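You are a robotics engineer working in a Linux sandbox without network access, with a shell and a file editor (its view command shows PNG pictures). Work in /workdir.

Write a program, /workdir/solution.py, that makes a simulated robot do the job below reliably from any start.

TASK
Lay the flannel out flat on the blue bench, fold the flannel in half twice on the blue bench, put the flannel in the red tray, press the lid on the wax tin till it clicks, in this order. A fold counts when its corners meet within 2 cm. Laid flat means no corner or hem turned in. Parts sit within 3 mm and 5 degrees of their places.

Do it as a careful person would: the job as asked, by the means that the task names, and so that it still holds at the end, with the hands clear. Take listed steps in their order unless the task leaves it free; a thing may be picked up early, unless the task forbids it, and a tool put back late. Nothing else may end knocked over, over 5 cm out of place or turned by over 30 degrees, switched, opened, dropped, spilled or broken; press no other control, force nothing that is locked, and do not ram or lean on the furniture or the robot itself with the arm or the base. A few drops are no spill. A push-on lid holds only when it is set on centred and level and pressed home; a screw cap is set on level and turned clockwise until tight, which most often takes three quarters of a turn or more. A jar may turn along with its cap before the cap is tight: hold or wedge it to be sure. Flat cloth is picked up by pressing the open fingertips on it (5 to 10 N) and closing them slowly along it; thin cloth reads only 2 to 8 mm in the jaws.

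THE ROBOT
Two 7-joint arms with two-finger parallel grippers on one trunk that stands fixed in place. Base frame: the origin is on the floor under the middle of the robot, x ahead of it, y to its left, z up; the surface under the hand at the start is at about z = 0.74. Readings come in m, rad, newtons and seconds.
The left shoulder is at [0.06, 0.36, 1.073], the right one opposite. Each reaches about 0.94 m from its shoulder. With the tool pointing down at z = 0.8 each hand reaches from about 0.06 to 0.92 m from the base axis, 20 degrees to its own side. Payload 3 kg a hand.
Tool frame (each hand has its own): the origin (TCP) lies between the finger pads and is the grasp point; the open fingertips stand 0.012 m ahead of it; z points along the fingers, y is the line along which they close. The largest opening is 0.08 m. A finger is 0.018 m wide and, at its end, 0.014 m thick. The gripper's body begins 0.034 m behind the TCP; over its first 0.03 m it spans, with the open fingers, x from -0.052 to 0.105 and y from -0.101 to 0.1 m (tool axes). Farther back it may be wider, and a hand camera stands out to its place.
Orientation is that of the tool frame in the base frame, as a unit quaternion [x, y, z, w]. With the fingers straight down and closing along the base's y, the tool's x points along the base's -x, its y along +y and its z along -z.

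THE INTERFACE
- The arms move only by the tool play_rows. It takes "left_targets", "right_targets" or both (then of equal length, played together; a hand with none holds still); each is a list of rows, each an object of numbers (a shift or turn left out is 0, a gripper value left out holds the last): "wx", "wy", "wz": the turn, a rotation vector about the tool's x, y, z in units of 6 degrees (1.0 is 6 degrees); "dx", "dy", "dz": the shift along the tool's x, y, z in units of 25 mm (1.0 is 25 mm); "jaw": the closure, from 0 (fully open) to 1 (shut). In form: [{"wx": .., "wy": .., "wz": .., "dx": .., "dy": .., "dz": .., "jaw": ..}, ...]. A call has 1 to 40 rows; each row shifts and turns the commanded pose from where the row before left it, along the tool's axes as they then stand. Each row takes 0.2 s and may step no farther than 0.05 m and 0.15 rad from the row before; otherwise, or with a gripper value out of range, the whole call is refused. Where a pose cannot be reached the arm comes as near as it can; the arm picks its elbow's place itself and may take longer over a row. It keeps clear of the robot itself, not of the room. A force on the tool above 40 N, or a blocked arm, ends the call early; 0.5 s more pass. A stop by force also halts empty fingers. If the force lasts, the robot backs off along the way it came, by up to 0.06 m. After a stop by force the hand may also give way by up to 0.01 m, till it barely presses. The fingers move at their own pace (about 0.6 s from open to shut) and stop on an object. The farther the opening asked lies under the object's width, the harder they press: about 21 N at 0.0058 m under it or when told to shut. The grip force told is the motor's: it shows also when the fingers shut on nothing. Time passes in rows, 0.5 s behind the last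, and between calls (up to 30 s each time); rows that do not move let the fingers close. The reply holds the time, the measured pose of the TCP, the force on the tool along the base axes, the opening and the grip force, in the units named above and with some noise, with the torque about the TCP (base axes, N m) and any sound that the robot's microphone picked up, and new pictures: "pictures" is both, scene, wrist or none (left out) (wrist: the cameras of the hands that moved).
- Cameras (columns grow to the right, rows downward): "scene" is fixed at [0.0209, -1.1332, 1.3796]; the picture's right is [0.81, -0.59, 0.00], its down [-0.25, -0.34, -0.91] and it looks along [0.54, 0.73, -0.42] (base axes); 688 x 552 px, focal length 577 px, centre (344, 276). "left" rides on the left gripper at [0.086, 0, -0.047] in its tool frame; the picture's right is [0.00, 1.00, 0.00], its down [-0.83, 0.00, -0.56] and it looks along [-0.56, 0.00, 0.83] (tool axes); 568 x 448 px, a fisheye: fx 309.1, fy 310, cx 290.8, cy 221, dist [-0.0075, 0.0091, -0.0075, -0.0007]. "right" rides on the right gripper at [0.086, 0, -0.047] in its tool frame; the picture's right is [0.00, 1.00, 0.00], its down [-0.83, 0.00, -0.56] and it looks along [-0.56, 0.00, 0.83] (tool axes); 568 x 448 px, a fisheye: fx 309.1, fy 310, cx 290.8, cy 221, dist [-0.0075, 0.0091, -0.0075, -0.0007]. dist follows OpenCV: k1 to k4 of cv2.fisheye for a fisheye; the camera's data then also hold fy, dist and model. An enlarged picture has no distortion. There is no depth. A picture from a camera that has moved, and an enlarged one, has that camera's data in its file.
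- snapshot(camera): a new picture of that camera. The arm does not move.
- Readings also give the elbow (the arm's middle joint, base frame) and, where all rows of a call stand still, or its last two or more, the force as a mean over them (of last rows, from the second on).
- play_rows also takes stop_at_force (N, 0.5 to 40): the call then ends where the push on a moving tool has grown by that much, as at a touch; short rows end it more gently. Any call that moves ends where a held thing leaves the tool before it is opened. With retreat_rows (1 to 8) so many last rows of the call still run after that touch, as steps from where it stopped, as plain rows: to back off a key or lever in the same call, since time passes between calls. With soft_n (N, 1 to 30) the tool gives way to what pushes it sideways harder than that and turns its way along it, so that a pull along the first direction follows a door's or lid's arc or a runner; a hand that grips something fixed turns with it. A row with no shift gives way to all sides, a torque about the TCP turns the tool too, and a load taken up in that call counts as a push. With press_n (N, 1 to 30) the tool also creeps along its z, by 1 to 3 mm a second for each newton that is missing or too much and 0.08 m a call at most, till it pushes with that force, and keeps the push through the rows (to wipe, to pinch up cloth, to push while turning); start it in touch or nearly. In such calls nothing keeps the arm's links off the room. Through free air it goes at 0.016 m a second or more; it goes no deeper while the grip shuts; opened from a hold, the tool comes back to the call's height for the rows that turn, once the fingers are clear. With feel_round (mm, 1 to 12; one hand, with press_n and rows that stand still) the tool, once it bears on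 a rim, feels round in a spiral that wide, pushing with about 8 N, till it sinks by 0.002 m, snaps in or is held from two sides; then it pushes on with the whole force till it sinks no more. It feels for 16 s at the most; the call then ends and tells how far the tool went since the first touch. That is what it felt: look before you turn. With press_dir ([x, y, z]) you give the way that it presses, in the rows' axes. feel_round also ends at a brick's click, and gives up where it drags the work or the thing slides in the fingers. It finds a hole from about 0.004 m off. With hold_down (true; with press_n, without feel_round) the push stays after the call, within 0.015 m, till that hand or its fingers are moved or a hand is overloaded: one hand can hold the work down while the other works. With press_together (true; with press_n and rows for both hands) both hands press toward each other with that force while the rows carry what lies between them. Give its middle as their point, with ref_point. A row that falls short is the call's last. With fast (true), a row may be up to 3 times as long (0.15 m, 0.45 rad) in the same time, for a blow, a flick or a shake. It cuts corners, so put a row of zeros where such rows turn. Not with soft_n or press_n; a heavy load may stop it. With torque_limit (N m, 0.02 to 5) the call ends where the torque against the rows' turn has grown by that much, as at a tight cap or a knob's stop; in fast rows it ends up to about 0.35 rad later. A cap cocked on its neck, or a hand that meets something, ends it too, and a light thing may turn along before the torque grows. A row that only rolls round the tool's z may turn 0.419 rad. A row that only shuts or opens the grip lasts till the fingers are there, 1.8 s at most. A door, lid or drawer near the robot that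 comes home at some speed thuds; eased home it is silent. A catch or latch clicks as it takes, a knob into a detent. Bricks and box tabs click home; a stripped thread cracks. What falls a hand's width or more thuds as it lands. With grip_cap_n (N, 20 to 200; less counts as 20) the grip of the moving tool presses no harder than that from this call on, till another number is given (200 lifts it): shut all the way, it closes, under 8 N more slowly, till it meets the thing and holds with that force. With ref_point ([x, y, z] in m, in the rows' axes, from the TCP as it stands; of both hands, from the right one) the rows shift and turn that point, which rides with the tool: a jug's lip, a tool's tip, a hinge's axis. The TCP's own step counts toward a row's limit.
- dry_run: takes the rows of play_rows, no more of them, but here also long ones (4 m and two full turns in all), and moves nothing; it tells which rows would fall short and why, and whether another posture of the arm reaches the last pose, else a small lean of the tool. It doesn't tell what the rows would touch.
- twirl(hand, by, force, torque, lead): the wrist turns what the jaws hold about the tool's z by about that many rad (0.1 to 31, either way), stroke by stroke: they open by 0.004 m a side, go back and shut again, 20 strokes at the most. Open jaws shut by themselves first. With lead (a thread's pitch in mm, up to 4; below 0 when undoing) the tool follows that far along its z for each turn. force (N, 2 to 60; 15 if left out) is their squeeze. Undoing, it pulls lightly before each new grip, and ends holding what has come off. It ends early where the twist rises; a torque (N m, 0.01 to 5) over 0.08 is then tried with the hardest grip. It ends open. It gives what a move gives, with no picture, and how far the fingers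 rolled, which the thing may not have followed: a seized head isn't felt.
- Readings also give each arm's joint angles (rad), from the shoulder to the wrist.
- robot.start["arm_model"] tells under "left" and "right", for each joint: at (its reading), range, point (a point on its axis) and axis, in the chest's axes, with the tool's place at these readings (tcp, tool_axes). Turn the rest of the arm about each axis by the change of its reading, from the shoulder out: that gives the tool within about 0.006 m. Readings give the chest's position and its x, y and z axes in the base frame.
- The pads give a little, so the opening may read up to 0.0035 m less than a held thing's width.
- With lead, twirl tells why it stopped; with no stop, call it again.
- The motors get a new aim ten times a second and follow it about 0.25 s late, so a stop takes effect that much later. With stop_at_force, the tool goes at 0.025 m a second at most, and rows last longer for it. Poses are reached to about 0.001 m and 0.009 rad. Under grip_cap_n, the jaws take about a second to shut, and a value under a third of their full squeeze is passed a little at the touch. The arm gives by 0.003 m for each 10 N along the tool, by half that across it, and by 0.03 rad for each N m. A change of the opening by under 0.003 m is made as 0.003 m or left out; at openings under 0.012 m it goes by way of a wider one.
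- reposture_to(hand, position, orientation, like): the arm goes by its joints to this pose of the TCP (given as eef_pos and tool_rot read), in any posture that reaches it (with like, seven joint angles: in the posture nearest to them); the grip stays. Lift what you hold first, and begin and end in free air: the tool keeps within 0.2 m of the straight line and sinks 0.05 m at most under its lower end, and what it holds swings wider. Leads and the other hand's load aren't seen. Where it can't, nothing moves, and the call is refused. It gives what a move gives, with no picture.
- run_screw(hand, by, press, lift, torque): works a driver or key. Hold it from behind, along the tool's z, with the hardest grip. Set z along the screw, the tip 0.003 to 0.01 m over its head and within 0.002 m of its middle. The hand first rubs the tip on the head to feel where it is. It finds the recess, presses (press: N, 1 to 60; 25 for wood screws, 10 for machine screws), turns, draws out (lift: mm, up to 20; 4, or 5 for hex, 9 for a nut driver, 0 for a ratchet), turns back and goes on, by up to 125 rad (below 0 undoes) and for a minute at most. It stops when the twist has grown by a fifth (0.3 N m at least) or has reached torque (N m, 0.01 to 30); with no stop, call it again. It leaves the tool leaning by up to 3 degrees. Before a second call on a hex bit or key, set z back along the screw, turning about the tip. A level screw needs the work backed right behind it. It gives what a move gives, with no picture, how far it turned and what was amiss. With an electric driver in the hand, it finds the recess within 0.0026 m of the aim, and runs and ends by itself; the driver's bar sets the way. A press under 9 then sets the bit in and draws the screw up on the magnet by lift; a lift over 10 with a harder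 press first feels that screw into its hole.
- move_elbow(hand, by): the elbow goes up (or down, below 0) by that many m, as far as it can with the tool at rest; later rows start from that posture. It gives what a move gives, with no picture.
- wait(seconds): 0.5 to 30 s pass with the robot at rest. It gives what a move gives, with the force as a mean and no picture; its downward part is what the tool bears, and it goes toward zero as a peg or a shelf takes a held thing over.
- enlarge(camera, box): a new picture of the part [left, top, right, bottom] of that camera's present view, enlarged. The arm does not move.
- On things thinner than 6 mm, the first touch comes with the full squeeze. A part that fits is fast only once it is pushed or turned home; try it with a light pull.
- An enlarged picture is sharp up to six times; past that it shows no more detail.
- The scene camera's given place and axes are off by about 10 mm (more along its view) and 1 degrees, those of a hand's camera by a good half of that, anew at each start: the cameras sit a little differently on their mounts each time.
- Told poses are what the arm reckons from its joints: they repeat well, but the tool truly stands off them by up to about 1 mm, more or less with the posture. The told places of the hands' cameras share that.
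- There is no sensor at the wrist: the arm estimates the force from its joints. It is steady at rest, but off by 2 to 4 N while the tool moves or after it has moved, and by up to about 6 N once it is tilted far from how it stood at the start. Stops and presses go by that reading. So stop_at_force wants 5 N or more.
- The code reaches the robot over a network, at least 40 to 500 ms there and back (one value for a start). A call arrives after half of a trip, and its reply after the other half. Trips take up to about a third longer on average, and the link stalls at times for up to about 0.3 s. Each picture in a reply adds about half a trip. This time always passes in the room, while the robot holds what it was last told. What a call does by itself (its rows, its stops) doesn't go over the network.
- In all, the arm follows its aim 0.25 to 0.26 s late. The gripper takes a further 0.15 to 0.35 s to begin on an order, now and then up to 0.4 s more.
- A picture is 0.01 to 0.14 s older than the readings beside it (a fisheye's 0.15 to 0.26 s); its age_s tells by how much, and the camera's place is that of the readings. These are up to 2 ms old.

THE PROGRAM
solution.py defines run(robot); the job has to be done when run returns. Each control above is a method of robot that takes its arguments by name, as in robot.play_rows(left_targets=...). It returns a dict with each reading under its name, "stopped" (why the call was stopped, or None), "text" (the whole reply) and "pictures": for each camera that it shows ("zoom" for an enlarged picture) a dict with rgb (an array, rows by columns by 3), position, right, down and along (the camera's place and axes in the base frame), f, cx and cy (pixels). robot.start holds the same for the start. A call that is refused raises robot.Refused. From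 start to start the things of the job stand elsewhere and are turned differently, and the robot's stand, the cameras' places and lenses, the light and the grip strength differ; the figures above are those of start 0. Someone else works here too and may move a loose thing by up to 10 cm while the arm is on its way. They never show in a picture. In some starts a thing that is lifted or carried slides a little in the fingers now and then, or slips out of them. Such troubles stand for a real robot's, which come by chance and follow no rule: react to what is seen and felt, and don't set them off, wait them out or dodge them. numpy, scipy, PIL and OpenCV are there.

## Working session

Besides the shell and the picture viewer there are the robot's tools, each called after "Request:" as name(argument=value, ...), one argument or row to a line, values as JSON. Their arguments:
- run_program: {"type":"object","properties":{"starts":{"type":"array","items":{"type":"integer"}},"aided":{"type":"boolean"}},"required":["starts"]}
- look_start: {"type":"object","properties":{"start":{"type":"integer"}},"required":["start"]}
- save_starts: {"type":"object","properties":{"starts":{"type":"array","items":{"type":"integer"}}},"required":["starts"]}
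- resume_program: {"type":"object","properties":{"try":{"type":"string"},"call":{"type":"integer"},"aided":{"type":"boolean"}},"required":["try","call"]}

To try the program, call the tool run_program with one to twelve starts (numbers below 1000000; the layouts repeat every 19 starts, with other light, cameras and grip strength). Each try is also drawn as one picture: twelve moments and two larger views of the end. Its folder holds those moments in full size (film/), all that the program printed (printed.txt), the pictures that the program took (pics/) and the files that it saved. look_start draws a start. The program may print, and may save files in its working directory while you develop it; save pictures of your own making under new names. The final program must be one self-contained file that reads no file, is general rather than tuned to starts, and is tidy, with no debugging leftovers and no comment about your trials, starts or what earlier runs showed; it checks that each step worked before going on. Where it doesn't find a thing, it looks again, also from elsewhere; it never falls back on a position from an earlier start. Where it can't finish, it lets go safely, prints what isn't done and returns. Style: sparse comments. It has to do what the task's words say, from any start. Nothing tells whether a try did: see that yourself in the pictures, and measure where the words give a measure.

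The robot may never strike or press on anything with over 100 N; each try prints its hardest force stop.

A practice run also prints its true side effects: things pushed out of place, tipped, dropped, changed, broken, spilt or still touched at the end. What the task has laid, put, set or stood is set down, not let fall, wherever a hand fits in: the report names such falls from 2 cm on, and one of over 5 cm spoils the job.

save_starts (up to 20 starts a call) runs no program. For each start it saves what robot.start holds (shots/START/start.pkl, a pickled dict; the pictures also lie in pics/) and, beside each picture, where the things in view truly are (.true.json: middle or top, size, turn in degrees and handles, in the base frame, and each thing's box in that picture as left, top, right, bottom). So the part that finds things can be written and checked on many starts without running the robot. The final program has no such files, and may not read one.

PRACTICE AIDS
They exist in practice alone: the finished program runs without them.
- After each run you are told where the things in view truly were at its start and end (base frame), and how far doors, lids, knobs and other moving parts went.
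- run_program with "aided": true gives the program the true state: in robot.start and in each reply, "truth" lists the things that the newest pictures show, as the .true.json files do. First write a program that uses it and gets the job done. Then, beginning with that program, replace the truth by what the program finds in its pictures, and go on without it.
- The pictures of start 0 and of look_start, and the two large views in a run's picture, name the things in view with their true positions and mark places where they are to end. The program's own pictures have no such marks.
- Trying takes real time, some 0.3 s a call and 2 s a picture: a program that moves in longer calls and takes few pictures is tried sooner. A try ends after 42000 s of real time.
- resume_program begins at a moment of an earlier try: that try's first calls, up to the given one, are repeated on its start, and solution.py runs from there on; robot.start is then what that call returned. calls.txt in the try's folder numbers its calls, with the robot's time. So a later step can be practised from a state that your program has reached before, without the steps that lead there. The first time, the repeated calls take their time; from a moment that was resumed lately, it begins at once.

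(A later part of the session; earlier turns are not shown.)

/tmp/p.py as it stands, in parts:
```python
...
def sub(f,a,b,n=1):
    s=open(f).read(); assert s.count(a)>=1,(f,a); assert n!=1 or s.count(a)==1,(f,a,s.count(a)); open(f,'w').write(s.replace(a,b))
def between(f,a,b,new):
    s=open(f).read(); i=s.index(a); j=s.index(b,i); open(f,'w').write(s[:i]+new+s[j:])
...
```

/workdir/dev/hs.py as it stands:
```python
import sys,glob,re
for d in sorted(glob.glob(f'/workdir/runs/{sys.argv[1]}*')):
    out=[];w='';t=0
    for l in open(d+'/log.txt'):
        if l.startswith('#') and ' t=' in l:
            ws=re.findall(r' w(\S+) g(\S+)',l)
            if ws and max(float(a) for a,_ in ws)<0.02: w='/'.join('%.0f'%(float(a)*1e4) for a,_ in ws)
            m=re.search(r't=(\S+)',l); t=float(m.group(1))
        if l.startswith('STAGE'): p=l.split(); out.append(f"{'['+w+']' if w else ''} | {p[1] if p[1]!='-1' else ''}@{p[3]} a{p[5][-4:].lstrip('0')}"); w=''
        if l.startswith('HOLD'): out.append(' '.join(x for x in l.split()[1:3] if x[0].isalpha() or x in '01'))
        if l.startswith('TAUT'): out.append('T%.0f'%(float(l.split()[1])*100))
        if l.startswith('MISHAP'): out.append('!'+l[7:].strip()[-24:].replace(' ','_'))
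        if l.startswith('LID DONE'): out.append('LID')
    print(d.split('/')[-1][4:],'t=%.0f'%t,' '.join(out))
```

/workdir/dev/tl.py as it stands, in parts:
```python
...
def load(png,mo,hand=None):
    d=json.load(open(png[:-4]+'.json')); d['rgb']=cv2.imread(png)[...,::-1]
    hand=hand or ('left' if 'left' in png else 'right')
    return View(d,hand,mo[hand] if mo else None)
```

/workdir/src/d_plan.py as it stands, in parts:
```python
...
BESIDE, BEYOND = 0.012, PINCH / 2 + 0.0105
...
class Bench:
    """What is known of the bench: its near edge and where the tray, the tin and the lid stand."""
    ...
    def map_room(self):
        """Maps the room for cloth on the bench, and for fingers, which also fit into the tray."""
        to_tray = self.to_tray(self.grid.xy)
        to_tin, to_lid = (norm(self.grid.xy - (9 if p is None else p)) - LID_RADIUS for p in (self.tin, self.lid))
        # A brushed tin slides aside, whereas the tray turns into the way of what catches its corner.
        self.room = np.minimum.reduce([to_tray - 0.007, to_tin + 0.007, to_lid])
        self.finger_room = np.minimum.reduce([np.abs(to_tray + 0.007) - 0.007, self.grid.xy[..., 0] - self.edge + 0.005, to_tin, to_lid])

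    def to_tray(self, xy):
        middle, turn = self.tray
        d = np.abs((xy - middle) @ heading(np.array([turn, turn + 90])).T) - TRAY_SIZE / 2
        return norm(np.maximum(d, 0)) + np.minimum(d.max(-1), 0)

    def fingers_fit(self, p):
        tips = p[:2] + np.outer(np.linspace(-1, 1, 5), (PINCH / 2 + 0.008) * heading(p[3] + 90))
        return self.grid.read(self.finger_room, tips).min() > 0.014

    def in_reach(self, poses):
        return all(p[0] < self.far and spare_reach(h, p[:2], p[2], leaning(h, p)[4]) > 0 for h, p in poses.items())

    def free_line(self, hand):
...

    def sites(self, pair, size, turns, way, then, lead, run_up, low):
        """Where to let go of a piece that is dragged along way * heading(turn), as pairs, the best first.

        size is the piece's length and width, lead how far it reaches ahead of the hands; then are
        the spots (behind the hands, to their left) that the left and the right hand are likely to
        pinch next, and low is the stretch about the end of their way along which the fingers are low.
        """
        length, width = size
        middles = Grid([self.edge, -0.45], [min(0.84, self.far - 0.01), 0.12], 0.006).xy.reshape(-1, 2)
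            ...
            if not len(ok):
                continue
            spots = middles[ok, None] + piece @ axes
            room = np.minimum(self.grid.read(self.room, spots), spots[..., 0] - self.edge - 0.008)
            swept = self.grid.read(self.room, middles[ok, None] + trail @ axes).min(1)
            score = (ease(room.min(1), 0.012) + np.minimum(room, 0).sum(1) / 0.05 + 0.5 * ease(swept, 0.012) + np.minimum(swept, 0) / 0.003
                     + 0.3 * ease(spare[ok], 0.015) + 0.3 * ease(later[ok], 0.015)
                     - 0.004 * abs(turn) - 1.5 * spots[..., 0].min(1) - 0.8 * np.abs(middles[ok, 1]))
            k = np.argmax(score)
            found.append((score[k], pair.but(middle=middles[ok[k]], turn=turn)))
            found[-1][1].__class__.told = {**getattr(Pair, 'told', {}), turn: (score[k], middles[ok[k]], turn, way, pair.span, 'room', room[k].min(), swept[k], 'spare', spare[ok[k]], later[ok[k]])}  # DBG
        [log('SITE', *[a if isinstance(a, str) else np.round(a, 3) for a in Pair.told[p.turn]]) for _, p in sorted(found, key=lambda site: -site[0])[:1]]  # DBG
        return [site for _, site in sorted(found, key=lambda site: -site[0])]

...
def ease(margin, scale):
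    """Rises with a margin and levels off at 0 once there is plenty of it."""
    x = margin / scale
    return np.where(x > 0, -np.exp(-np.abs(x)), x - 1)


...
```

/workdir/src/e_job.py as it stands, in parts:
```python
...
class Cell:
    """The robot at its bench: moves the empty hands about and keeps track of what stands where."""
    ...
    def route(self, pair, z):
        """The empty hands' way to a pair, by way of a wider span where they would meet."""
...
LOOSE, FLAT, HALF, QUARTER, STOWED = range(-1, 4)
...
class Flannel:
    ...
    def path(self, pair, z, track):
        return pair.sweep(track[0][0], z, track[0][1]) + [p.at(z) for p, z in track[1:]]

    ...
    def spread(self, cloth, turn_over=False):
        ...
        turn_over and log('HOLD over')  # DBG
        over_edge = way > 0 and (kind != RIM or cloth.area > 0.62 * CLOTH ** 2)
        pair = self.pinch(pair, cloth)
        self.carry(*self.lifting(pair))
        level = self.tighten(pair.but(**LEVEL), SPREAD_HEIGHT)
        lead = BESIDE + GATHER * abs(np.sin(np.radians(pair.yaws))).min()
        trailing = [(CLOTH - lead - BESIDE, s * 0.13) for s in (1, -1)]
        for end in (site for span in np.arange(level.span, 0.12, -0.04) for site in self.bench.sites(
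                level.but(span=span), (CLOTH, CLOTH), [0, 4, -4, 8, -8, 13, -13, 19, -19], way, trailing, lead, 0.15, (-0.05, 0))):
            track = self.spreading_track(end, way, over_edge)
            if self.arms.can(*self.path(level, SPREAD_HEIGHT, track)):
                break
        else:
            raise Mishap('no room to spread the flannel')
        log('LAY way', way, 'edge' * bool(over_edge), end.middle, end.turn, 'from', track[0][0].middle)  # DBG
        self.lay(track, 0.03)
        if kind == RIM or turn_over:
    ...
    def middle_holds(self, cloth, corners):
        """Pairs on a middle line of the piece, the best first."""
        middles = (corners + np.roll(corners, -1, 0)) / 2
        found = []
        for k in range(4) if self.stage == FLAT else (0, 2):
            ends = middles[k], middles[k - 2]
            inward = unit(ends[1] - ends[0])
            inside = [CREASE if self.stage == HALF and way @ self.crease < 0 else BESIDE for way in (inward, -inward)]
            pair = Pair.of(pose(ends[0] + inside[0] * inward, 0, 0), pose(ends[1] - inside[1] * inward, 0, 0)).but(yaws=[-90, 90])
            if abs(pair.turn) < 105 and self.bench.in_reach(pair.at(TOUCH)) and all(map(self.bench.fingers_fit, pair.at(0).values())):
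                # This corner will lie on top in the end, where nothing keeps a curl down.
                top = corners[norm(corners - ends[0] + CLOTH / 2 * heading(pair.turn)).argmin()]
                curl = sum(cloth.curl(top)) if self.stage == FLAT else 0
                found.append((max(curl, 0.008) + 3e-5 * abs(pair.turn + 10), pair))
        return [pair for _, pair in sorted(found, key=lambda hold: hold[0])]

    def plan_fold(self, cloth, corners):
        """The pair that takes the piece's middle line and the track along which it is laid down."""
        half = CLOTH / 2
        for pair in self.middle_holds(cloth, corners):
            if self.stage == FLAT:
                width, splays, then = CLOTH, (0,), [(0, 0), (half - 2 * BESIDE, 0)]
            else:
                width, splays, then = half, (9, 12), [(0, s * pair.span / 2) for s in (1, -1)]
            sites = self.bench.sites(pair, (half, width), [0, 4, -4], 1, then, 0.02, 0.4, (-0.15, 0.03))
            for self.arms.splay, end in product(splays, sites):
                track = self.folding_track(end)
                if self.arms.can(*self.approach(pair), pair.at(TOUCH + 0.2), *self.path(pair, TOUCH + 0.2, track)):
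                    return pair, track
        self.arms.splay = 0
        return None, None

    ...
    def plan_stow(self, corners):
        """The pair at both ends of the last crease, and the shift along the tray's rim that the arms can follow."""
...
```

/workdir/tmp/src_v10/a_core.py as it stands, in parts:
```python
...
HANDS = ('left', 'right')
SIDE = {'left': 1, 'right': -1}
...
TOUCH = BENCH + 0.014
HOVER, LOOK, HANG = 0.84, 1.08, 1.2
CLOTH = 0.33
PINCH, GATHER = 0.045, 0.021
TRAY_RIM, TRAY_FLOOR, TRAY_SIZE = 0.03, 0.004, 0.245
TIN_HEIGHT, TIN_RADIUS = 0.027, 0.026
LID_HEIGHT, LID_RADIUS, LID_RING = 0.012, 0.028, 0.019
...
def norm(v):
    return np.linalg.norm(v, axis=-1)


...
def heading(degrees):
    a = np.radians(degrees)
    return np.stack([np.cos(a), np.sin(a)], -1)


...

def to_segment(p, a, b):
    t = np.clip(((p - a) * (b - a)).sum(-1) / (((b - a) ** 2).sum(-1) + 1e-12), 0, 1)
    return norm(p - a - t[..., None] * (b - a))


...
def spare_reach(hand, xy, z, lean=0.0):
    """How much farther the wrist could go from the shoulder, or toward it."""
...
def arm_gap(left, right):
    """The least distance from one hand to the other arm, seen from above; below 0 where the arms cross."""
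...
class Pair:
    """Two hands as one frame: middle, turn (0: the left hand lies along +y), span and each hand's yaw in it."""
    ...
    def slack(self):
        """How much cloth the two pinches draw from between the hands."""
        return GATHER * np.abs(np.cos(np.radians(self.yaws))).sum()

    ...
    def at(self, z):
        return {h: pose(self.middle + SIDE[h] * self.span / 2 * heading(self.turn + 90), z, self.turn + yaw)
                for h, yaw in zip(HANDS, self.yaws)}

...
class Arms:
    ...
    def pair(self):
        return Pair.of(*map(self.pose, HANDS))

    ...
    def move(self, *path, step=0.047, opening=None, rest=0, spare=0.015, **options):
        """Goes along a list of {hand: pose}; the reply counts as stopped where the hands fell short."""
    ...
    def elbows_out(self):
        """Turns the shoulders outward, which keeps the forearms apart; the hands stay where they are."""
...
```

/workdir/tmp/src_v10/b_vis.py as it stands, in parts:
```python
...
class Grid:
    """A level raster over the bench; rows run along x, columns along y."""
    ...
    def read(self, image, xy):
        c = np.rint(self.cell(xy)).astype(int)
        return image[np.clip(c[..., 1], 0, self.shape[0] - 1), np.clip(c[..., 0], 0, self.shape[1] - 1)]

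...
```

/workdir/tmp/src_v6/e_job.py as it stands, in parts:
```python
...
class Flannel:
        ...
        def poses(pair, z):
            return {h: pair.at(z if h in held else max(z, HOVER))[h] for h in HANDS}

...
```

```bash
cd /workdir; python3 dev/hs.py 060 | grep -v "start127\|start129\|start132\|start125"; python3 dev/hs.py 060 > tmp/h.txt; python3 - <<'E'
import re,collections
C=collections.Counter();T=collections.defaultdict(collections.Counter)
for l in open('/workdir/tmp/h.txt'):
    R=[x.strip() for x in l.split('|')[1:]]
    def cat(r):
        m=re.match(r'(\d?)@\d+ a(\S+) (\S+)',r)
        if not m: return 'end'
        a=float(m[2])
        if m[1]: return 'S'+m[1]
        return 'wipe' if m[3]=='wipe' else 'over' if ' over' in r else 'a>.95' if a>.945 else 'a.8-.95' if a>.79 else 'a.55-.8' if a>.545 else 'a.48-.54' if a>.475 else 'small'
    c=[cat(r) for r in R]
    for a,b in zip(c,c[1:]): T[a][b]+=1
for k in T: print(k,sum(T[k].values()),dict(T[k].most_common()))
E
```

```text
start114 t=565  | @5 a.29 rim !a_pinch_has_missed [6/27] | @16 a.27 rim T23 [34/26] | @33 a.74 hem T21 [131/126] | 0@54 a.99 fold 0 !a_pinch_has_missed [22/0] | @65 a.94 whole T26 [126/123] | 0@85 a1.02 fold 0 !a_pinch_has_missed [0/27] | @96 a.93 whole T25 [126/125] | @116 a.99 whole T25 [130/123] | 0@136 a1.02 fold 0 [26/29] | 1@151 a.51 fold 1 [35/51] | 2@175 a.25 stow [45/62] | 3@193 a.26 LID
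start115 t=312  | @5 a.33 rim T25 [18/26] | @20 a.61 hem T25 [132/132] | @39 a.91 whole T25 [132/124] | 0@59 a1.01 fold 0 [18/24] | 1@73 a.51 fold 1 [34/50] | 2@96 a.25 stow [48/54] | 3@115 a.26 LID
start118 t=2232  | @5 a.27 rim T18 [22/29] | @20 a.49 rim !a_pinch_has_missed [25/0] | @44 a.44 rim T26 [25/36] | @60 a.50 rim T31 [29/25] | @77 a.46 rim T31 [22/29] | @93 a.50 rim T37 [29/29] | @109 a.35 rim T22 [18/58] | @125 a.26 shake left  | @137 a.33 rim T20 [25/22] | @152 a.49 rim T38 [25/29] | @168 a.48 hem T20 [130/126] | @192 a.47 hem T23 [126/130] | @212 a.42 hem T21 [130/126] | @239 a.51 shake left  | @252 a.26 rim T22 [22/36] | @268 a.27 rim T23 [29/22] | @284 a.32 rim T25 [29/25] | @300 a.59 hem T17 [130/130] | @326 a.85 hem T22 [130/133] | @346 a.97 wipe right [0/0] | 0@358 a.99 fold 0 [22/25] | @373 a.51 whole T26 [133/126] | @394 a1.00 wipe left [0/0] | @405 a.97 hem T24 [133/133] | @425 a1.00 whole T25 [133/133] | @446 a1.01 wipe left [0/0] | 0@461 a1.01 fold 0 [25/25] | 1@476 a.51 fold 1 [36/50] | 2@504 a.25 stow [43/50] | @524 a.27 rim T16 [25/22] | @541 a.51 rim T27 [40/25] | @557 a.50 rim T35 [18/18] | @582 a.42 rim T32 [32/29] | @599 a.39 hem T25 [130/133] | @625 a.41 hem T22 [130/130] | @644 a.73 hem T14 [130/130] | @664 a.80 whole T26 [133/130] | @688 a1.01 wipe right [0/0] | @699 a1.02 hem T22 [126/133] | @719 a.98 hem over T21 [22/25] | @735 a.88 hem T23 [133/133] | @757 a.98 whole T24 [130/122] | @777 a1.00 hem T24 [133/133] | 0@798 a1.00 fold 0 !a_pinch_has_missed [0/25] | @809 a.95 whole T25 [126/133] | @832 a.98 wipe left [0/0] | 0@843 a1.00 fold 0 [22/25] | 1@857 a.51 fold 1 [36/43] | 2@883 a.25 stow [43/54] | 3@901 a.26 LID
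start119 t=417  | @5 a.28 rim T19 [78/27] | @27 a.29 rim !and_has_lost_the_flannel [51/0] | @45 a.19 rim T22 [32/46] | @60 a.35 rim T33 [27/27] | @78 a.66 hem T19 [127/124] | @97 a.98 whole T26 [132/132] | 0@118 a1.02 fold 0 [27/24] | 1@134 a.51 fold 1 [35/43] | 2@158 a.26 stow [43/43] | 3@177 a.26 LID
start121 t=1075  | @5 a.24 rim T19 [53/25] | @27 a.27 rim T36 [24/25] | @43 a.69 rim T23 [37/24] | @59 a.80 whole T25 [130/126] | @80 a1.00 whole T25 [133/132] | @99 a1.00 wipe right [0/0] | @109 a1.00 hem T24 [126/133] | @129 a.99 wipe right [0/0] | @142 a1.00 whole T25 [133/133] | @163 a1.01 wipe right [0/0] | 0@179 a1.01 fold 0 [18/25] | @207 a.50 whole T26 [129/130] | @231 a.47 rim T27 [19/24] | @247 a.74 hem T19 [132/130] | @266 a.84 hem T19 [133/135] | @292 a.94 wipe right [0/0] | @303 a.95 hem over T19 [24/22] | @327 a.79 hem T20 [133/133] | @349 a1.02 hem T23 [133/130] | @369 a1.02 whole over T26 [24/22] | @384 a.87 hem T22 [132/127] | 0@404 a1.00 fold 0 [25/25] | 1@424 a.50 fold 1 [36/53] | 2@450 a.25 stow [45/58] | 3@468 a.26 LID
start124 t=337  | @5 a.29 rim T22 [23/27] | @20 a.64 hem T17 [133/133] | @39 a.81 whole T24 [127/123] | @61 a.94 whole T25 [127/126] | 0@79 a.99 fold 0 [22/26] | 1@95 a.51 fold 1 [39/46] | 2@120 a.25 stow [43/53] | 3@138 a.26 LID
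start128 t=907  | @5 a.22 shake right  | @17 a.34 rim T33 [28/24] | @34 a.53 hem T25 [124/126] | @53 a.81 hem T19 [132/132] | @77 a.83 hem T23 [132/128] | @98 a.87 hem T21 [134/132] | @119 a.85 hem T22 [132/124] | @139 a.91 hem T21 [134/132] | @158 a.89 hem T21 [124/128] | @178 a.93 hem T25 [124/132] | 0@200 a1.00 fold 0 [18/26] | @216 a.51 hem T25 [132/126] | @236 a.51 whole T25 [134/132] | @257 a.95 whole T25 [134/132] | @276 a.99 whole T25 [132/132] | 0@296 a1.02 fold 0 [26/26] | 1@311 a.52 fold 1 !the_flannel_has_moved  | 1@315 a.51 fold 1 [32/46] | 2@339 a.25 stow [46/50] | 3@358 a.26 LID
start131 t=596  | @5 a.31 rim T24 [19/26] | @21 a.53 hem T15 [112/131] | @50 a.88 hem T24 [133/131] | @69 a1.03 whole T25 [125/128] | 0@88 a1.02 fold 0 [27/18] | @103 a.50 whole T26 [125/126] | @121 a.63 hem T22 [131/131] | @141 a.99 whole T24 [134/125] | @160 a.97 whole T25 [125/130] | 0@180 a1.02 fold 0 [26/26] | 1@195 a.51 fold 1 [35/50] | 2@219 a.25 stow [46/61] | 3@237 a.26 LID
small 64 {'small': 31, 'a.55-.8': 15, 'a.48-.54': 14, 'a>.95': 2, 'S0': 2}
a.55-.8 26 {'a.8-.95': 8, 'a>.95': 8, 'S0': 4, 'a.55-.8': 3, 'small': 2, 'a.48-.54': 1}
S0 40 {'S1': 22, 'a.48-.54': 11, 'a.8-.95': 6, 'a>.95': 1}
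a.8-.95 46 {'a.8-.95': 18, 'a>.95': 12, 'S0': 7, 'wipe': 7, 'over': 1, 'a.55-.8': 1}
a>.95 50 {'wipe': 16, 'S0': 13, 'a>.95': 11, 'over': 7, 'a.8-.95': 3}
S1 23 {'S2': 11, 'small': 7, 'wipe': 2, 'S0': 1, 'a.48-.54': 1, 'S1': 1}
S2 11 {'S3': 9, 'small': 2}
a.48-.54 36 {'small': 10, 'a.48-.54': 9, 'a.55-.8': 6, 'a>.95': 4, 'a.8-.95': 3, 'S0': 3, 'wipe': 1}
wipe 25 {'a>.95': 12, 'S0': 10, 'over': 2, 'a.8-.95': 1}
over 10 {'a.8-.95': 9, 'a.55-.8': 1}
```

```bash
cd /workdir; cp -r src tmp/src_v11; cat /tmp/p.py; python3 - <<'E'
exec(open('/tmp/p.py').read())
between(D,"        # A brushed tin slides aside","        self.finger_room =","""        self.room = np.minimum.reduce([to_tray - 0.007, to_tin, to_lid])
""")
sub(D,"""    def to_tray(self, xy):
        middle, turn = self.tray
        d = np.abs((xy - middle) @ heading(np.array([turn, turn + 90])).T) - TRAY_SIZE / 2
        return norm(np.maximum(d, 0)) + np.minimum(d.max(-1), 0)
""","""    def to_tray(self, xy):
        return to_box(xy - self.tray[0], self.tray[1], TRAY_SIZE)

    def room_for(self, middles, turn, size):
        \"\"\"The room round a rectangle at each of the middles; below 0 by as much as it overlaps something.\"\"\"
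        points = np.array(list(product(*(np.linspace(-side / 2, side / 2, 12) for side in size))))
        gaps = [self.to_tray(middles[:, None] + points @ heading(np.array([turn, turn + 90]))).min(1) - 0.007]
        # A brushed tin slides aside, whereas the tray turns into the way of what catches its corner.
        gaps += [to_box(thing - middles, turn, size) - radius
                 for thing, radius in ((self.tin, TIN_RADIUS - 0.005), (self.lid, LID_RADIUS)) if thing is not None]
        return np.min(gaps, 0)
""")
between(D,"    def sites(self","            k = np.argmax(score)",'''    def sites(self, pair, size, turns, way, then, need, lead, run_up, low):
        """Where to let go of a piece that is dragged along way * heading(turn), as pairs, the best first.

        size is the piece's length and width, lead how far it reaches ahead of the hands; then are the
        spots (behind the hands, to their left) that the left and the right hand will have to reach next,
        need how much that counts, and low the stretch about the end of their way where the fingers are low.
        """
        length, width = size
        middles = Grid([self.edge, -0.45], [min(0.84, self.far - 0.01), 0.12], 0.004).xy.reshape(-1, 2)
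        fingers = []
        for hand, yaw in zip(HANDS, pair.yaws):
            outward = SIDE[hand] * (pair.span + pair.slack() * np.array([0, 1])) / 2
            fingers += [(u, v) + t * heading(yaw + 90) for u in np.linspace(*low, 8) for v in outward for t in (-0.031, 0, 0.031)]
        found = []
        for turn in turns:
            axes = np.array([way * heading(turn), heading(turn + 90)])
            last = np.outer([1, -1], (pair.span + pair.slack()) / 2 * axes[1])
            spare, later = (np.min([spare_reach(h, middles + p, TOUCH) for h, p in zip(HANDS, spots)], 0)
                            for spots in (last, np.array(then) * [-1, 1] @ axes))
            for hand in HANDS:
                start = middles - (length + 0.05) * axes[0] + SIDE[hand] * pair.span / 2 * axes[1]
                above = np.max([spare_reach(hand, start, TOUCH + length, lean) for lean in (-30, 0, 30)], 0)
                later = np.min([later, above, self.far - start[:, 0]], 0)
            ok = np.flatnonzero(spare > 0.002)
            spots = middles[ok, None] + np.array(fingers) @ axes
            ok = ok[np.minimum(self.grid.read(self.room, spots), spots[..., 0] - self.edge + 0.02).min(1) > 0.012]
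            if not len(ok):
                continue
            centres = middles[ok] + (lead - length / 2) * axes[0]
            nearest = centres[:, 0] - np.abs(axes[:, 0]) @ size / 2
            room = np.minimum(self.room_for(centres, turn, size), nearest - self.edge - 0.008)
            swept = self.room_for(centres - (length + run_up) / 2 * axes[0], turn, (run_up, width))
            score = (ease(room, 0.012) + np.minimum(room, 0) / 0.008 + 0.5 * ease(swept, 0.012) + np.minimum(swept, 0) / 0.003
                     + 0.3 * ease(spare[ok], 0.015) + need * ease(later[ok], 0.015)
                     - 0.004 * abs(turn) - 1.5 * nearest - 0.8 * np.abs(middles[ok, 1]))
''')
sub(D,"'room', room[k].min(),","'room', room[k],")
sub(A,'''def to_segment(p, a, b):''','''def to_box(v, turn, size):
    """The signed distance to a rectangle from a point that lies v off its middle."""
    d = np.abs(v @ heading(np.array([turn, turn + 90])).T) - np.array(size) / 2
    return norm(np.maximum(d, 0)) + np.minimum(d.max(-1), 0)


def to_segment(p, a, b):''')
sub(E,"way, trailing, lead, 0.15, (-0.05, 0))","way, trailing, 0.3, lead, 0.15, (-0.05, 0))")
sub(E,"width, splays, then = CLOTH, (0,), [(0, 0), (half - 2 * BESIDE, 0)]","width, splays, then = CLOTH, (0,), [(-0.05, 0), (half, 0)]")
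sub(E,"1, then, 0.02, 0.4, (-0.15, 0.03))","1, then, 0.7, 0.02, 0.4, (-0.15, 0.03))")
sub(E,"""            if abs(pair.turn) < 105 and self.bench.in_reach(pair.at(TOUCH)) and all(map(self.bench.fingers_fit, pair.at(0).values())):
""","""            poses = pair.at(TOUCH)
            if (abs(pair.turn) < 105 and arm_gap(*(p[:2] for p in poses.values())) > 0.075
                    and self.bench.in_reach(poses) and all(map(self.bench.fingers_fit, poses.values()))):
""")
E
cat > dev/lay2.py <<'E'
import glob,json,sys,time,numpy as np
def layouts():
    out={}
    for n in range(19):
        T={}
        for f in glob.glob(f'/workdir/shots/{n}/pics/*.true.json')+glob.glob(f'/workdir/shots/{n}/*.true.json'):
            j=json.load(open(f))
            for o in (j if isinstance(j,list) else j.get('things',[])): T[o['name']]=o
        out[n]=T
    return out
if __name__=='__main__':
    L=layouts(); print({k:{a:b for a,b in v.items() if a not in('box',)} for k,v in L[13].items()})
E
python3 dev/lay2.py | cut -c1-1500; grep -h BENCH runs/0[456]*/log.txt | sort -u | wc -l
```

```text
import re
def sub(f,a,b,n=1):
    s=open(f).read(); assert s.count(a)>=1,(f,a); assert n!=1 or s.count(a)==1,(f,a,s.count(a)); open(f,'w').write(s.replace(a,b))
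def between(f,a,b,new):
    s=open(f).read(); i=s.index(a); j=s.index(b,i); open(f,'w').write(s[:i]+new+s[j:])
A,C,D,E='src/a_core.py','src/c_find.py','src/d_plan.py','src/e_job.py'
{'flannel': {'name': 'flannel', 'centre': [0.578, -0.204, 0.761], 'corners': [[0.438, -0.132, 0.741], [0.467, -0.271, 0.76], [0.683, -0.254, 0.741], [0.638, -0.143, 0.759]], 'top_z': 0.809, 'own_corners': [[0.602, -0.215, 0.741], [0.683, -0.254, 0.741], [0.61, -0.3, 0.741], [0.438, -0.132, 0.741]], 'lies_open': 0.33}, 'blue bench': {'name': 'blue bench', 'top': [0.748, -0.3, 0.74], 'size': [1.18, 0.675], 'yaw': -90.0}, 'red tray': {'name': 'red tray', 'centre': [0.6, 0.13, 0.755], 'size': [0.245, 0.245, 0.03], 'yaw': -90.0, 'tilt': 0, 'foot_top_z': [0.74, 0.77]}, 'wax tin': {'name': 'wax tin', 'centre': [0.632, -0.435, 0.753], 'size': [0.052, 0.052, 0.027], 'yaw': 69.0, 'tilt': 0, 'foot_top_z': [0.74, 0.767]}, 'wax tin lid': {'name': 'wax tin lid', 'centre': [0.747, -0.594, 0.746], 'size': [0.056, 0.056, 0.012], 'yaw': -99.0, 'tilt': 0, 'foot_top_z': [0.74, 0.752]}}
51
```

```bash
cd /workdir; cat dev/build.sh; cat > dev/si.py <<'E'
import sys,time,os,numpy as np,importlib.util
sys.path.insert(0,'/workdir/dev'); os.chdir('/workdir/tmp')
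from lay2 import layouts
def load(d):
    src=''.join(open(f'{d}/{f}').read() for f in sorted(os.listdir(d)) if f.endswith('.py'))
    g={}; exec(src,g); g['log']=lambda *a:None; return g
def bench(g,T):
    b=g['Bench'](T['blue bench']['top'][0]-0.3375+0.001); b.tray=(np.array(T['red tray']['centre'][:2]),0); b.tin=np.array(T['wax tin']['centre'][:2]); b.lid=np.array(T['wax tin lid']['centre'][:2]); b.map_room(); return b
if __name__=='__main__':
  N,O=load('/workdir/src'),load('/workdir/tmp/src_v11')
  for n,T in layouts().items():
    if len(sys.argv)>1 and str(n) not in sys.argv[1:]: continue
    for g,new in ((O,0),(N,1)):
        b=bench(g,T); P=g['Pair']; out=[]; t=time.time()
        def show(s):
            if not s: return 'NONE'
            k=P.told[s[0].turn]; return '(%.3f %.3f %3d) r%3.0f s%3.0f l%3.0f'%(*s[0].middle,s[0].turn,k[6]*1e3,k[7]*1e3,k[10]*1e3)
        tr=[(0.33-0.033-0.012,s*.13) for s in (1,-1)]
        for way in (1,-1):
            out.append(show(b.sites(P([0,0],0,0.245,[-90,90]),(.33,.33),[0,4,-4,8,-8,13,-13,19,-19],way,tr,*([0.3]*new),0.033,0.15,(-0.05,0))))
        out.append(show(b.sites(P([0,0],0,0.309,[-90,90]),(.165,.33),[0,4,-4],1,[(-0.05,0),(.165,0)] if new else [(0,0),(.141,0)],*([0.7]*new),0.02,0.4,(-0.15,0.03))))
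        out.append(show(b.sites(P([0,0],0,0.148,[-90,90]),(.165,.165),[0,4,-4],1,[(0,.074),(0,-.074)],*([0.7]*new),0.02,0.4,(-0.15,0.03))))
        print('%2d'%n,'new' if new else 'old',' | '.join(out),'%.1fs'%(time.time()-t))
E
python3 dev/si.py
```

```text
#!/bin/bash
cd /workdir; F=""; for n in "$@"; do F="$F dev/$n.py"; done; cat src/[a-g]_*.py $F > solution.py; python3 -m py_compile solution.py && wc -l solution.py
 0 old (0.626 -0.060   4) r 49 s 71 l 23 | (0.350 -0.060   0) r 47 s 92 l 75 | (0.476 -0.066   4) r 51 s 71 l 25 | (0.464 0.000   0) r 51 s 76 l 46 1.2s
 0 new (0.624 -0.058   4) r 47 s 65 l 23 | (0.344 -0.058   0) r 43 s 79 l 81 | (0.508 -0.066   4) r 51 s 62 l 35 | (0.468 -0.002   0) r 55 s 70 l 46 8.9s
 1 old (0.710 -0.108   0) r 43 s 56 l 41 | (0.439 -0.102   0) r 37 s 93 l 38 | (0.559 -0.114   0) r 45 s 60 l 45 | (0.559 -0.030   0) r 45 s 60 l 65 0.8s
 1 new (0.717 -0.102   4) r 40 s 61 l 45 | (0.441 -0.102   0) r 37 s 73 l 36 | (0.569 -0.110   4) r 44 s 58 l 51 | (0.561 -0.030   0) r 47 s 49 l 65 4.8s
 2 old (0.641 -0.090   0) r 25 s 59 l 23 | (0.378 -0.090   0) r 25 s 77 l 97 | (0.491 -0.090   0) r 25 s 57 l 25 | (0.510 -0.030   0) r 45 s 60 l 51 0.9s
 2 new (0.643 -0.090   0) r 26 s 38 l 24 | (0.380 -0.090   0) r 26 s 56 l 95 | (0.491 -0.090   0) r 26 s 38 l 25 | (0.512 -0.030   0) r 47 s 49 l 52 5.6s
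 3 old (0.754 -0.138   4) r 26 s 72 l 53 | (0.507 -0.192  13) r 19 s 56 l  8 | (0.603 -0.156   0) r 39 s 59 l 44 | (0.609 -0.078   0) r 45 s 58 l 72 0.6s
 3 new (0.740 -0.138   0) r 23 s 39 l 47 | (0.511 -0.190  13) r 22 s 39 l  5 | (0.587 -0.138   0) r 23 s 39 l 31 | (0.611 -0.082   0) r 47 s 51 l 72 4.3s
 4 old (0.591 -0.090   0) r 24 s 59 l 10 | (0.327 -0.090   0) r 24 s 77 l 99 | (0.453 -0.084   0) r 21 s 44 l 14 | (0.459 -0.030   0) r 45 s 60 l 38 1.0s
 4 new (0.589 -0.086   0) r 22 s 38 l 10 | (0.341 -0.086   0) r 22 s 65 l 85 | (0.485 -0.086   4) r 20 s 32 l 26 | (0.461 -0.030   0) r 47 s 49 l 39 6.6s
 5 old (0.659 -0.108   0) r 43 s 56 l 26 | (0.396 -0.108   0) r 43 s101 l 73 | (0.510 -0.108   0) r 43 s 55 l 29 | (0.510 -0.030   0) r 45 s 60 l 51 1.1s
 5 new (0.659 -0.110   0) r 43 s 48 l 26 | (0.396 -0.106   0) r 41 s 78 l 74 | (0.520 -0.110   0) r 43 s 46 l 32 | (0.512 -0.030   0) r 47 s 49 l 52 6.2s
 6 old (0.685 -0.078   0) r 10 s 59 l 37 | (0.421 -0.078   0) r 10 s 67 l 64 | (0.535 -0.072   0) r  9 s 56 l 41 | (0.559 -0.030   0) r 45 s 60 l 65 1.1s
 6 new (0.677 -0.074   0) r 10 s 43 l 35 | (0.421 -0.074   0) r 10 s 42 l 66 | (0.537 -0.074   0) r 10 s 32 l 41 | (0.561 -0.030   0) r 47 s 49 l 65 4.6s
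 7 old (0.671 -0.108   4) r 44 s 76 l 30 | (0.396 -0.108   0) r 43 s101 l 73 | (0.521 -0.114   4) r 46 s 72 l 35 | (0.510 -0.030   0) r 45 s 60 l 51 0.9s
 7 new (0.675 -0.110   4) r 48 s 67 l 31 | (0.399 -0.110   0) r 45 s 84 l 69 | (0.527 -0.118   4) r 52 s 64 l 37 | (0.512 -0.030   0) r 47 s 49 l 52 5.8s
 8 old (0.710 -0.108   0) r 43 s 56 l 41 | (0.439 -0.102   0) r 37 s 93 l 38 | (0.559 -0.114   0) r 45 s 60 l 45 | (0.559 -0.030   0) r 45 s 60 l 65 0.7s
 8 new (0.717 -0.102   4) r 40 s 61 l 45 | (0.441 -0.102   0) r 37 s 73 l 36 | (0.573 -0.114   4) r 48 s 61 l 52 | (0.561 -0.030   0) r 47 s 49 l 65 4.6s
 9 old (0.704 -0.102   0) r 37 s 56 l 39 | (0.439 -0.102   0) r 37 s 93 l 38 | (0.553 -0.108   0) r 38 s 59 l 43 | (0.559 -0.030   0) r 45 s 60 l 65 0.7s
 9 new (0.706 -0.106   0) r 39 s 45 l 40 | (0.441 -0.102   0) r 37 s 73 l 36 | (0.553 -0.106   0) r 39 s 45 l 43 | (0.561 -0.030   0) r 47 s 49 l 65 4.5s
10 old (0.710 -0.108   0) r 43 s 56 l 41 | (0.439 -0.102   0) r 37 s 93 l 38 | (0.559 -0.114   0) r 45 s 60 l 45 | (0.559 -0.030   0) r 45 s 60 l 65 0.8s
10 new (0.721 -0.106   4) r 44 s 64 l 46 | (0.441 -0.102   0) r 37 s 73 l 36 | (0.573 -0.114   4) r 48 s 61 l 52 | (0.561 -0.030   0) r 47 s 49 l 65 4.4s
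11 old (0.715 -0.096   4) r 35 s 70 l 45 | (0.433 -0.096   0) r 31 s 53 l 46 | (0.559 -0.114   0) r 45 s 60 l 45 | (0.559 -0.030   0) r 45 s 60 l 65 0.8s
11 new (0.721 -0.094   8) r 34 s 76 l 48 | (0.437 -0.098   0) r 34 s 39 l 41 | (0.573 -0.114   4) r 48 s 61 l 52 | (0.561 -0.030   0) r 47 s 49 l 65 4.9s
12 old (0.692 -0.078   0) r 11 s 54 l 39 | (0.451 -0.096   4) r 12 s 60 l 49 | (0.559 -0.114   0) r 45 s 60 l 45 | (0.559 -0.030   0) r 45 s 60 l 65 0.9s
12 new (0.690 -0.074   4) r 12 s 52 l 39 | (0.457 -0.090   4) r 11 s 47 l 46 | (0.573 -0.114   4) r 48 s 61 l 52 | (0.561 -0.030   0) r 47 s 49 l 65 4.7s
13 old (0.730 -0.180   0) r 13 s 66 l 42 | (0.519 -0.258  19) r 15 s 41 l -2 | (0.591 -0.192   0) r 27 s 59 l 28 | (0.609 -0.126   0) r 45 s 57 l 66 0.5s
13 new (0.767 -0.170  19) r 13 s 71 l 71 | (0.519 -0.258  19) r 15 s 20 l -2 | (0.587 -0.178   0) r 13 s 34 l  5 | (0.611 -0.130   0) r 47 s 49 l 67 2.5s
14 old (0.730 -0.126   0) r 10 s 65 l 45 | (0.465 -0.126   0) r 10 s 61 l  5 | (0.586 -0.132   0) r 11 s 60 l 52 | (0.609 -0.078   0) r 45 s 58 l 72 0.5s
14 new (0.728 -0.126   0) r 11 s 44 l 44 | (0.463 -0.126   0) r 11 s 35 l  6 | (0.587 -0.130   0) r 12 s 35 l 36 | (0.611 -0.082   0) r 47 s 51 l 72 2.8s
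15 old (0.671 -0.108   4) r 44 s 76 l 30 | (0.396 -0.108   0) r 43 s101 l 73 | (0.521 -0.114   4) r 46 s 72 l 35 | (0.510 -0.030   0) r 45 s 60 l 51 1.0s
15 new (0.675 -0.110   4) r 48 s 67 l 31 | (0.399 -0.110   0) r 45 s 84 l 69 | (0.527 -0.118   4) r 52 s 64 l 37 | (0.512 -0.030   0) r 47 s 49 l 52 5.8s
16 old (0.659 -0.144   4) r 32 s 72 l 24 | (0.390 -0.150   0) r 34 s 92 l 57 | (0.510 -0.150   4) r 34 s 67 l 30 | (0.510 -0.078   0) r 45 s 58 l 43 0.8s
16 new (0.659 -0.146   4) r 32 s 58 l 24 | (0.388 -0.150   0) r 35 s 68 l 59 | (0.512 -0.150   4) r 35 s 50 l 30 | (0.516 -0.082   0) r 50 s 50 l 44 4.9s
17 old (0.615 -0.060   0) r 47 s 56 l 21 | (0.351 -0.060   0) r 47 s108 l 75 | (0.471 -0.060   4) r 44 s 68 l 24 | (0.465 0.000   0) r 51 s 75 l 46 1.1s
17 new (0.625 -0.050   4) r 40 s 57 l 24 | (0.345 -0.058   0) r 43 s 79 l 81 | (0.505 -0.058   4) r 43 s 54 l 35 | (0.469 -0.002   0) r 55 s 70 l 46 7.7s
18 old (0.700 -0.018  13) r 28 s  1 l 52 | (0.315 -0.024   0) r  4 s 61 l103 | (0.621 -0.078   4) r 67 s  1 l 70 | (0.465 0.000   0) r 51 s 75 l 46 1.5s
18 new (0.569 -0.018   0) r  2 s 49 l 18 | (0.409 -0.098  19) r 15 s 57 l -2 | (0.597 -0.034  -4) r 10 s  1 l 63 | (0.469 -0.002   0) r 55 s 70 l 46 8.9s
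```

```bash
cd /workdir; python3 - <<'E'
exec(open('/tmp/p.py').read())
between(D,"        points = np.array(list(product(*(np.linspace(-side","    def fingers_fit",'''        corners = np.array(list(product((-0.5, 0.5), repeat=2)))
        own, trays = (corners * s @ heading(np.array([t, t + 90])) for s, t in ((size, turn), (TRAY_SIZE, self.tray[1])))
        # A brushed tin slides aside, whereas the tray turns into the way of what catches its corner.
        discs = [(self.tin, TIN_RADIUS - 0.005), (self.lid, LID_RADIUS), (self.tray[0], TRAY_SIZE / 2 + 0.007)]
        discs += [(self.tray[0] + corner, 0.007) for corner in trays]
        return np.min([to_box(centre - middles, turn, size) - radius for centre, radius in discs if centre is not None]
                      + [self.to_tray(middles + corner) - 0.007 for corner in own], 0)

''')
E
python3 dev/si.py | grep new
```

```text
 0 new (0.624 -0.058   4) r 47 s 65 l 23 | (0.344 -0.058   0) r 43 s 79 l 81 | (0.508 -0.066   4) r 51 s 62 l 35 | (0.468 -0.002   0) r 55 s 70 l 46 2.7s
 1 new (0.717 -0.102   4) r 40 s 61 l 45 | (0.441 -0.102   0) r 37 s 73 l 36 | (0.569 -0.110   4) r 44 s 58 l 51 | (0.561 -0.030   0) r 47 s 49 l 65 1.8s
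 2 new (0.643 -0.090   0) r 26 s 38 l 24 | (0.380 -0.090   0) r 26 s 56 l 95 | (0.491 -0.090   0) r 26 s 38 l 25 | (0.512 -0.030   0) r 47 s 49 l 52 2.2s
 3 new (0.740 -0.138   0) r 23 s 39 l 47 | (0.511 -0.190  13) r 22 s 39 l  5 | (0.587 -0.138   0) r 23 s 39 l 31 | (0.611 -0.082   0) r 47 s 51 l 72 1.7s
 4 new (0.589 -0.086   0) r 22 s 38 l 10 | (0.341 -0.086   0) r 22 s 65 l 85 | (0.485 -0.086   4) r 20 s 32 l 26 | (0.461 -0.030   0) r 47 s 49 l 39 2.7s
 5 new (0.659 -0.110   0) r 43 s 48 l 26 | (0.396 -0.106   0) r 41 s 78 l 74 | (0.520 -0.110   0) r 43 s 46 l 32 | (0.512 -0.030   0) r 47 s 49 l 52 2.3s
 6 new (0.677 -0.074   0) r 10 s 43 l 35 | (0.421 -0.074   0) r 10 s 42 l 66 | (0.537 -0.074   0) r 10 s 32 l 41 | (0.561 -0.030   0) r 47 s 49 l 65 1.9s
 7 new (0.675 -0.110   4) r 48 s 67 l 31 | (0.399 -0.110   0) r 45 s 84 l 69 | (0.527 -0.118   4) r 52 s 64 l 37 | (0.512 -0.030   0) r 47 s 49 l 52 2.3s
 8 new (0.717 -0.102   4) r 40 s 61 l 45 | (0.441 -0.102   0) r 37 s 73 l 36 | (0.573 -0.114   4) r 48 s 61 l 52 | (0.561 -0.030   0) r 47 s 49 l 65 1.8s
 9 new (0.706 -0.106   0) r 39 s 45 l 40 | (0.441 -0.102   0) r 37 s 73 l 36 | (0.553 -0.106   0) r 39 s 45 l 43 | (0.561 -0.030   0) r 47 s 49 l 65 2.0s
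10 new (0.721 -0.106   4) r 44 s 64 l 46 | (0.441 -0.102   0) r 37 s 73 l 36 | (0.573 -0.114   4) r 48 s 61 l 52 | (0.561 -0.030   0) r 47 s 49 l 65 1.8s
11 new (0.721 -0.094   8) r 34 s 76 l 48 | (0.437 -0.098   0) r 34 s 39 l 41 | (0.573 -0.114   4) r 48 s 61 l 52 | (0.561 -0.030   0) r 47 s 49 l 65 1.9s
12 new (0.698 -0.074   8) r 11 s 69 l 43 | (0.441 -0.110   8) r 11 s 35 l 72 | (0.573 -0.114   4) r 48 s 61 l 52 | (0.561 -0.030   0) r 47 s 49 l 65 1.9s
13 new (0.732 -0.182   0) r 15 s 42 l 42 | (0.519 -0.262  19) r 14 s 22 l -4 | (0.587 -0.178   0) r 13 s 34 l  5 | (0.611 -0.130   0) r 47 s 49 l 67 1.6s
14 new (0.728 -0.126   0) r 11 s 44 l 44 | (0.463 -0.126   0) r 11 s 35 l  6 | (0.587 -0.130   0) r 12 s 35 l 36 | (0.611 -0.082   0) r 47 s 51 l 72 1.6s
15 new (0.675 -0.110   4) r 48 s 67 l 31 | (0.399 -0.110   0) r 45 s 84 l 69 | (0.527 -0.118   4) r 52 s 64 l 37 | (0.512 -0.030   0) r 47 s 49 l 52 2.0s
16 new (0.659 -0.146   4) r 32 s 58 l 24 | (0.388 -0.150   0) r 35 s 68 l 59 | (0.512 -0.150   4) r 35 s 50 l 30 | (0.516 -0.082   0) r 50 s 50 l 44 1.8s
17 new (0.617 -0.054   4) r 40 s 63 l 22 | (0.345 -0.058   0) r 43 s 79 l 81 | (0.505 -0.058   4) r 43 s 54 l 35 | (0.469 -0.002   0) r 55 s 70 l 46 2.1s
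18 new (0.569 -0.018   0) r  2 s 49 l 18 | (0.409 -0.098  19) r 15 s 57 l -2 | (0.641 -0.038  -4) r 14 s  0 l 45 | (0.469 -0.002   0) r 55 s 70 l 46 2.0s
```

```bash
cd /workdir; python3 - <<'E'
import sys; sys.path.insert(0,'dev')
from lay2 import layouts
L={n:(round(T['blue bench']['top'][0]-0.3365,3),T['red tray']['centre'][:2],T['wax tin']['centre'][:2],T['wax tin lid']['centre'][:2]) for n,T in layouts().items()}
open('dev/y1.py','w').write('LAY=%r\n'%L+'''
def box(front, turn, length, width):
    a, b = heading(turn), heading(turn + 90)
    return np.array([front - length * a + width / 2 * b, front - length * a - width / 2 * b, front - width / 2 * b, front + width / 2 * b])
def run(robot):
    cell = Cell(robot); arms = cell.arms
    def survey_at(spot):
        arms.splay = 0
        arms.move(*cell.route(Pair(np.clip(spot, [0.4, -0.3], [0.62, 0.25]), 0, 0.3, [-90, 90]), LOOK), opening=PINCH); arms.elbows_out()
    for n in (13, 3, 14, 18, 16, 4, 0, 6):
        edge, tray, tin, lid = LAY[n]
        b = cell.bench = Bench(edge); b.tray = (np.array(tray), 0); b.tin = np.array(tin); b.lid = np.array(lid); b.map_room()
        f = Flannel(cell)
        end = b.sites(Pair([0, 0], 0, 0.309, [-90, 90]), (.165, .33), [0, 4, -4], 1, [(-0.05, 0), (.165, 0)], 0.7, 0.02, 0.4, (-0.15, 0.03))[0]
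        f.crease = heading(end.turn); survey_at(end.middle - f.crease * CLOTH / 4); f.stage = HALF
        out = []; first = None
        for d in [(0, 0), (0.008, -0.008), (-0.008, 0.008)] + [(0.004, -0.004), (-0.015, 0), (0, 0.015), (-0.015, 0.015)] * (n == 13):
            c0 = arms.count
            pair, track = f.plan_fold(None, box(end.middle + 0.019 * f.crease + d, end.turn, 0.166, 0.335))
            out.append((d, pair is not None and round(pair.turn), arms.splay, arms.count - c0)); first = first or track
        print(n, end.middle, end.turn, out)
        if first:
            q = first[-1][0]; f.crease = heading(q.turn); f.hem_hand = 'right'; survey_at(q.middle - f.crease * CLOTH / 4); out = []
            for d in ((0, 0), (0.008, -0.008)):
                c0 = arms.count
                try: pair, shift = f.plan_stow(box(q.middle + 0.016 * f.crease + d, q.turn, 0.166, 0.166))
                except GiveUp: shift = None
                out.append((d, shift, arms.splay, arms.count - c0))
            print('   stow', q.middle, out)
''')
E
dev/build.sh y1
```

```text
1867 solution.py
```

Request:
run_program(
  starts=[13],
  aided=true,
)

```text
start 13: the program ran to its end; ended at 44 s after 61 calls; force stops 0; side effects: none; picture: runs/061_start13/film.png
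truly, at the start (base frame, m): flannel middle [0.578, -0.204, 0.761], its own corners [[0.602, -0.215, 0.741], [0.683, -0.254, 0.741], [0.61, -0.3, 0.741], [0.438, -0.132, 0.741]], 33% lying open; blue bench top [0.748, -0.3, 0.74], turned -90.0 degrees; red tray top [0.6, 0.13, 0.744], turned -90.0 degrees; wax tin middle [0.632, -0.435, 0.753], turned 69.0 degrees; wax tin lid middle [0.747, -0.594, 0.746], turned -99.0 degrees; red tray middle [0.6, 0.13, 0.755], turned -90.0 degrees
truly, at the end (base frame, m): flannel middle [0.578, -0.204, 0.761], its own corners [[0.602, -0.215, 0.741], [0.683, -0.254, 0.741], [0.61, -0.3, 0.741], [0.438, -0.132, 0.741]], 33% lying open; blue bench top [0.748, -0.3, 0.74], turned -90.0 degrees; red tray top [0.6, 0.13, 0.744], turned -90.0 degrees; wax tin middle [0.632, -0.435, 0.753], turned 69.0 degrees; wax tin lid middle [0.747, -0.594, 0.746], turned -99.0 degrees; red tray middle [0.6, 0.13, 0.755], turned -90.0 degrees
13 [ 0.587 -0.178] 0 [((0, 0), -90, 9, 1), ((0.008, -0.008), False, 0, 6), ((-0.008, 0.008), -90, 9, 1), ((0.004, -0.004), -90, 9, 1), ((-0.015, 0), -90, 9, 1), ((0, 0.015), -90, 9, 1), ((-0.015, 0.015), -90, 9, 1)]
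   stow [ 0.611 -0.13 ] [((0, 0), 0, 6, 1), ((0.008, -0.008), 0, 6, 1)]
3 [ 0.587 -0.138] 0 [((0, 0), -90, 9, 1), ((0.008, -0.008), -90, 9, 1), ((-0.008, 0.008), -90, 9, 1)]
   stow [ 0.611 -0.082] [((0, 0), 0, 6, 1), ((0.008, -0.008), 0, 6, 1)]
14 [ 0.587 -0.13 ] 0 [((0, 0), -90, 9, 1), ((0.008, -0.008), -90, 9, 1), ((-0.008, 0.008), -90, 9, 1)]
   stow [ 0.611 -0.082] [((0, 0), 0, 6, 1), ((0.008, -0.008), 0, 6, 1)]
18 [ 0.641 -0.038] -4 [((0, 0), False, 0, 0), ((0.008, -0.008), False, 0, 0), ((-0.008, 0.008), False, 0, 0)]
16 [ 0.511 -0.15 ] 4 [((0, 0), -86, 9, 1), ((0.008, -0.008), -86, 9, 1), ((-0.008, 0.008), -86, 9, 1)]
   stow [ 0.515 -0.082] [((0, 0), 0, 6, 1), ((0.008, -0.008), 0, 6, 1)]
4 [ 0.489 -0.086] 4 [((0, 0), -86, 9, 1), ((0.008, -0.008), -86, 9, 1), ((-0.008, 0.008), -86, 9, 1)]
   stow [ 0.461 -0.03 ] [((0, 0), 0, 6, 1), ((0.008, -0.008), 0, 6, 1)]
0 [ 0.508 -0.066] 4 [((0, 0), -86, 9, 1), ((0.008, -0.008), -86, 9, 1), ((-0.008, 0.008), -86, 9, 1)]
   stow [ 0.468 -0.002] [((0, 0), 0, 6, 1), ((0.008, -0.008), 0, 6, 1)]
6 [ 0.537 -0.074] 0 [((0, 0), -90, 9, 1), ((0.008, -0.008), -90, 9, 1), ((-0.008, 0.008), -90, 9, 1)]
   stow [ 0.561 -0.03 ] [((0, 0), 0, 6, 1), ((0.008, -0.008), 0, 6, 1)]
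```

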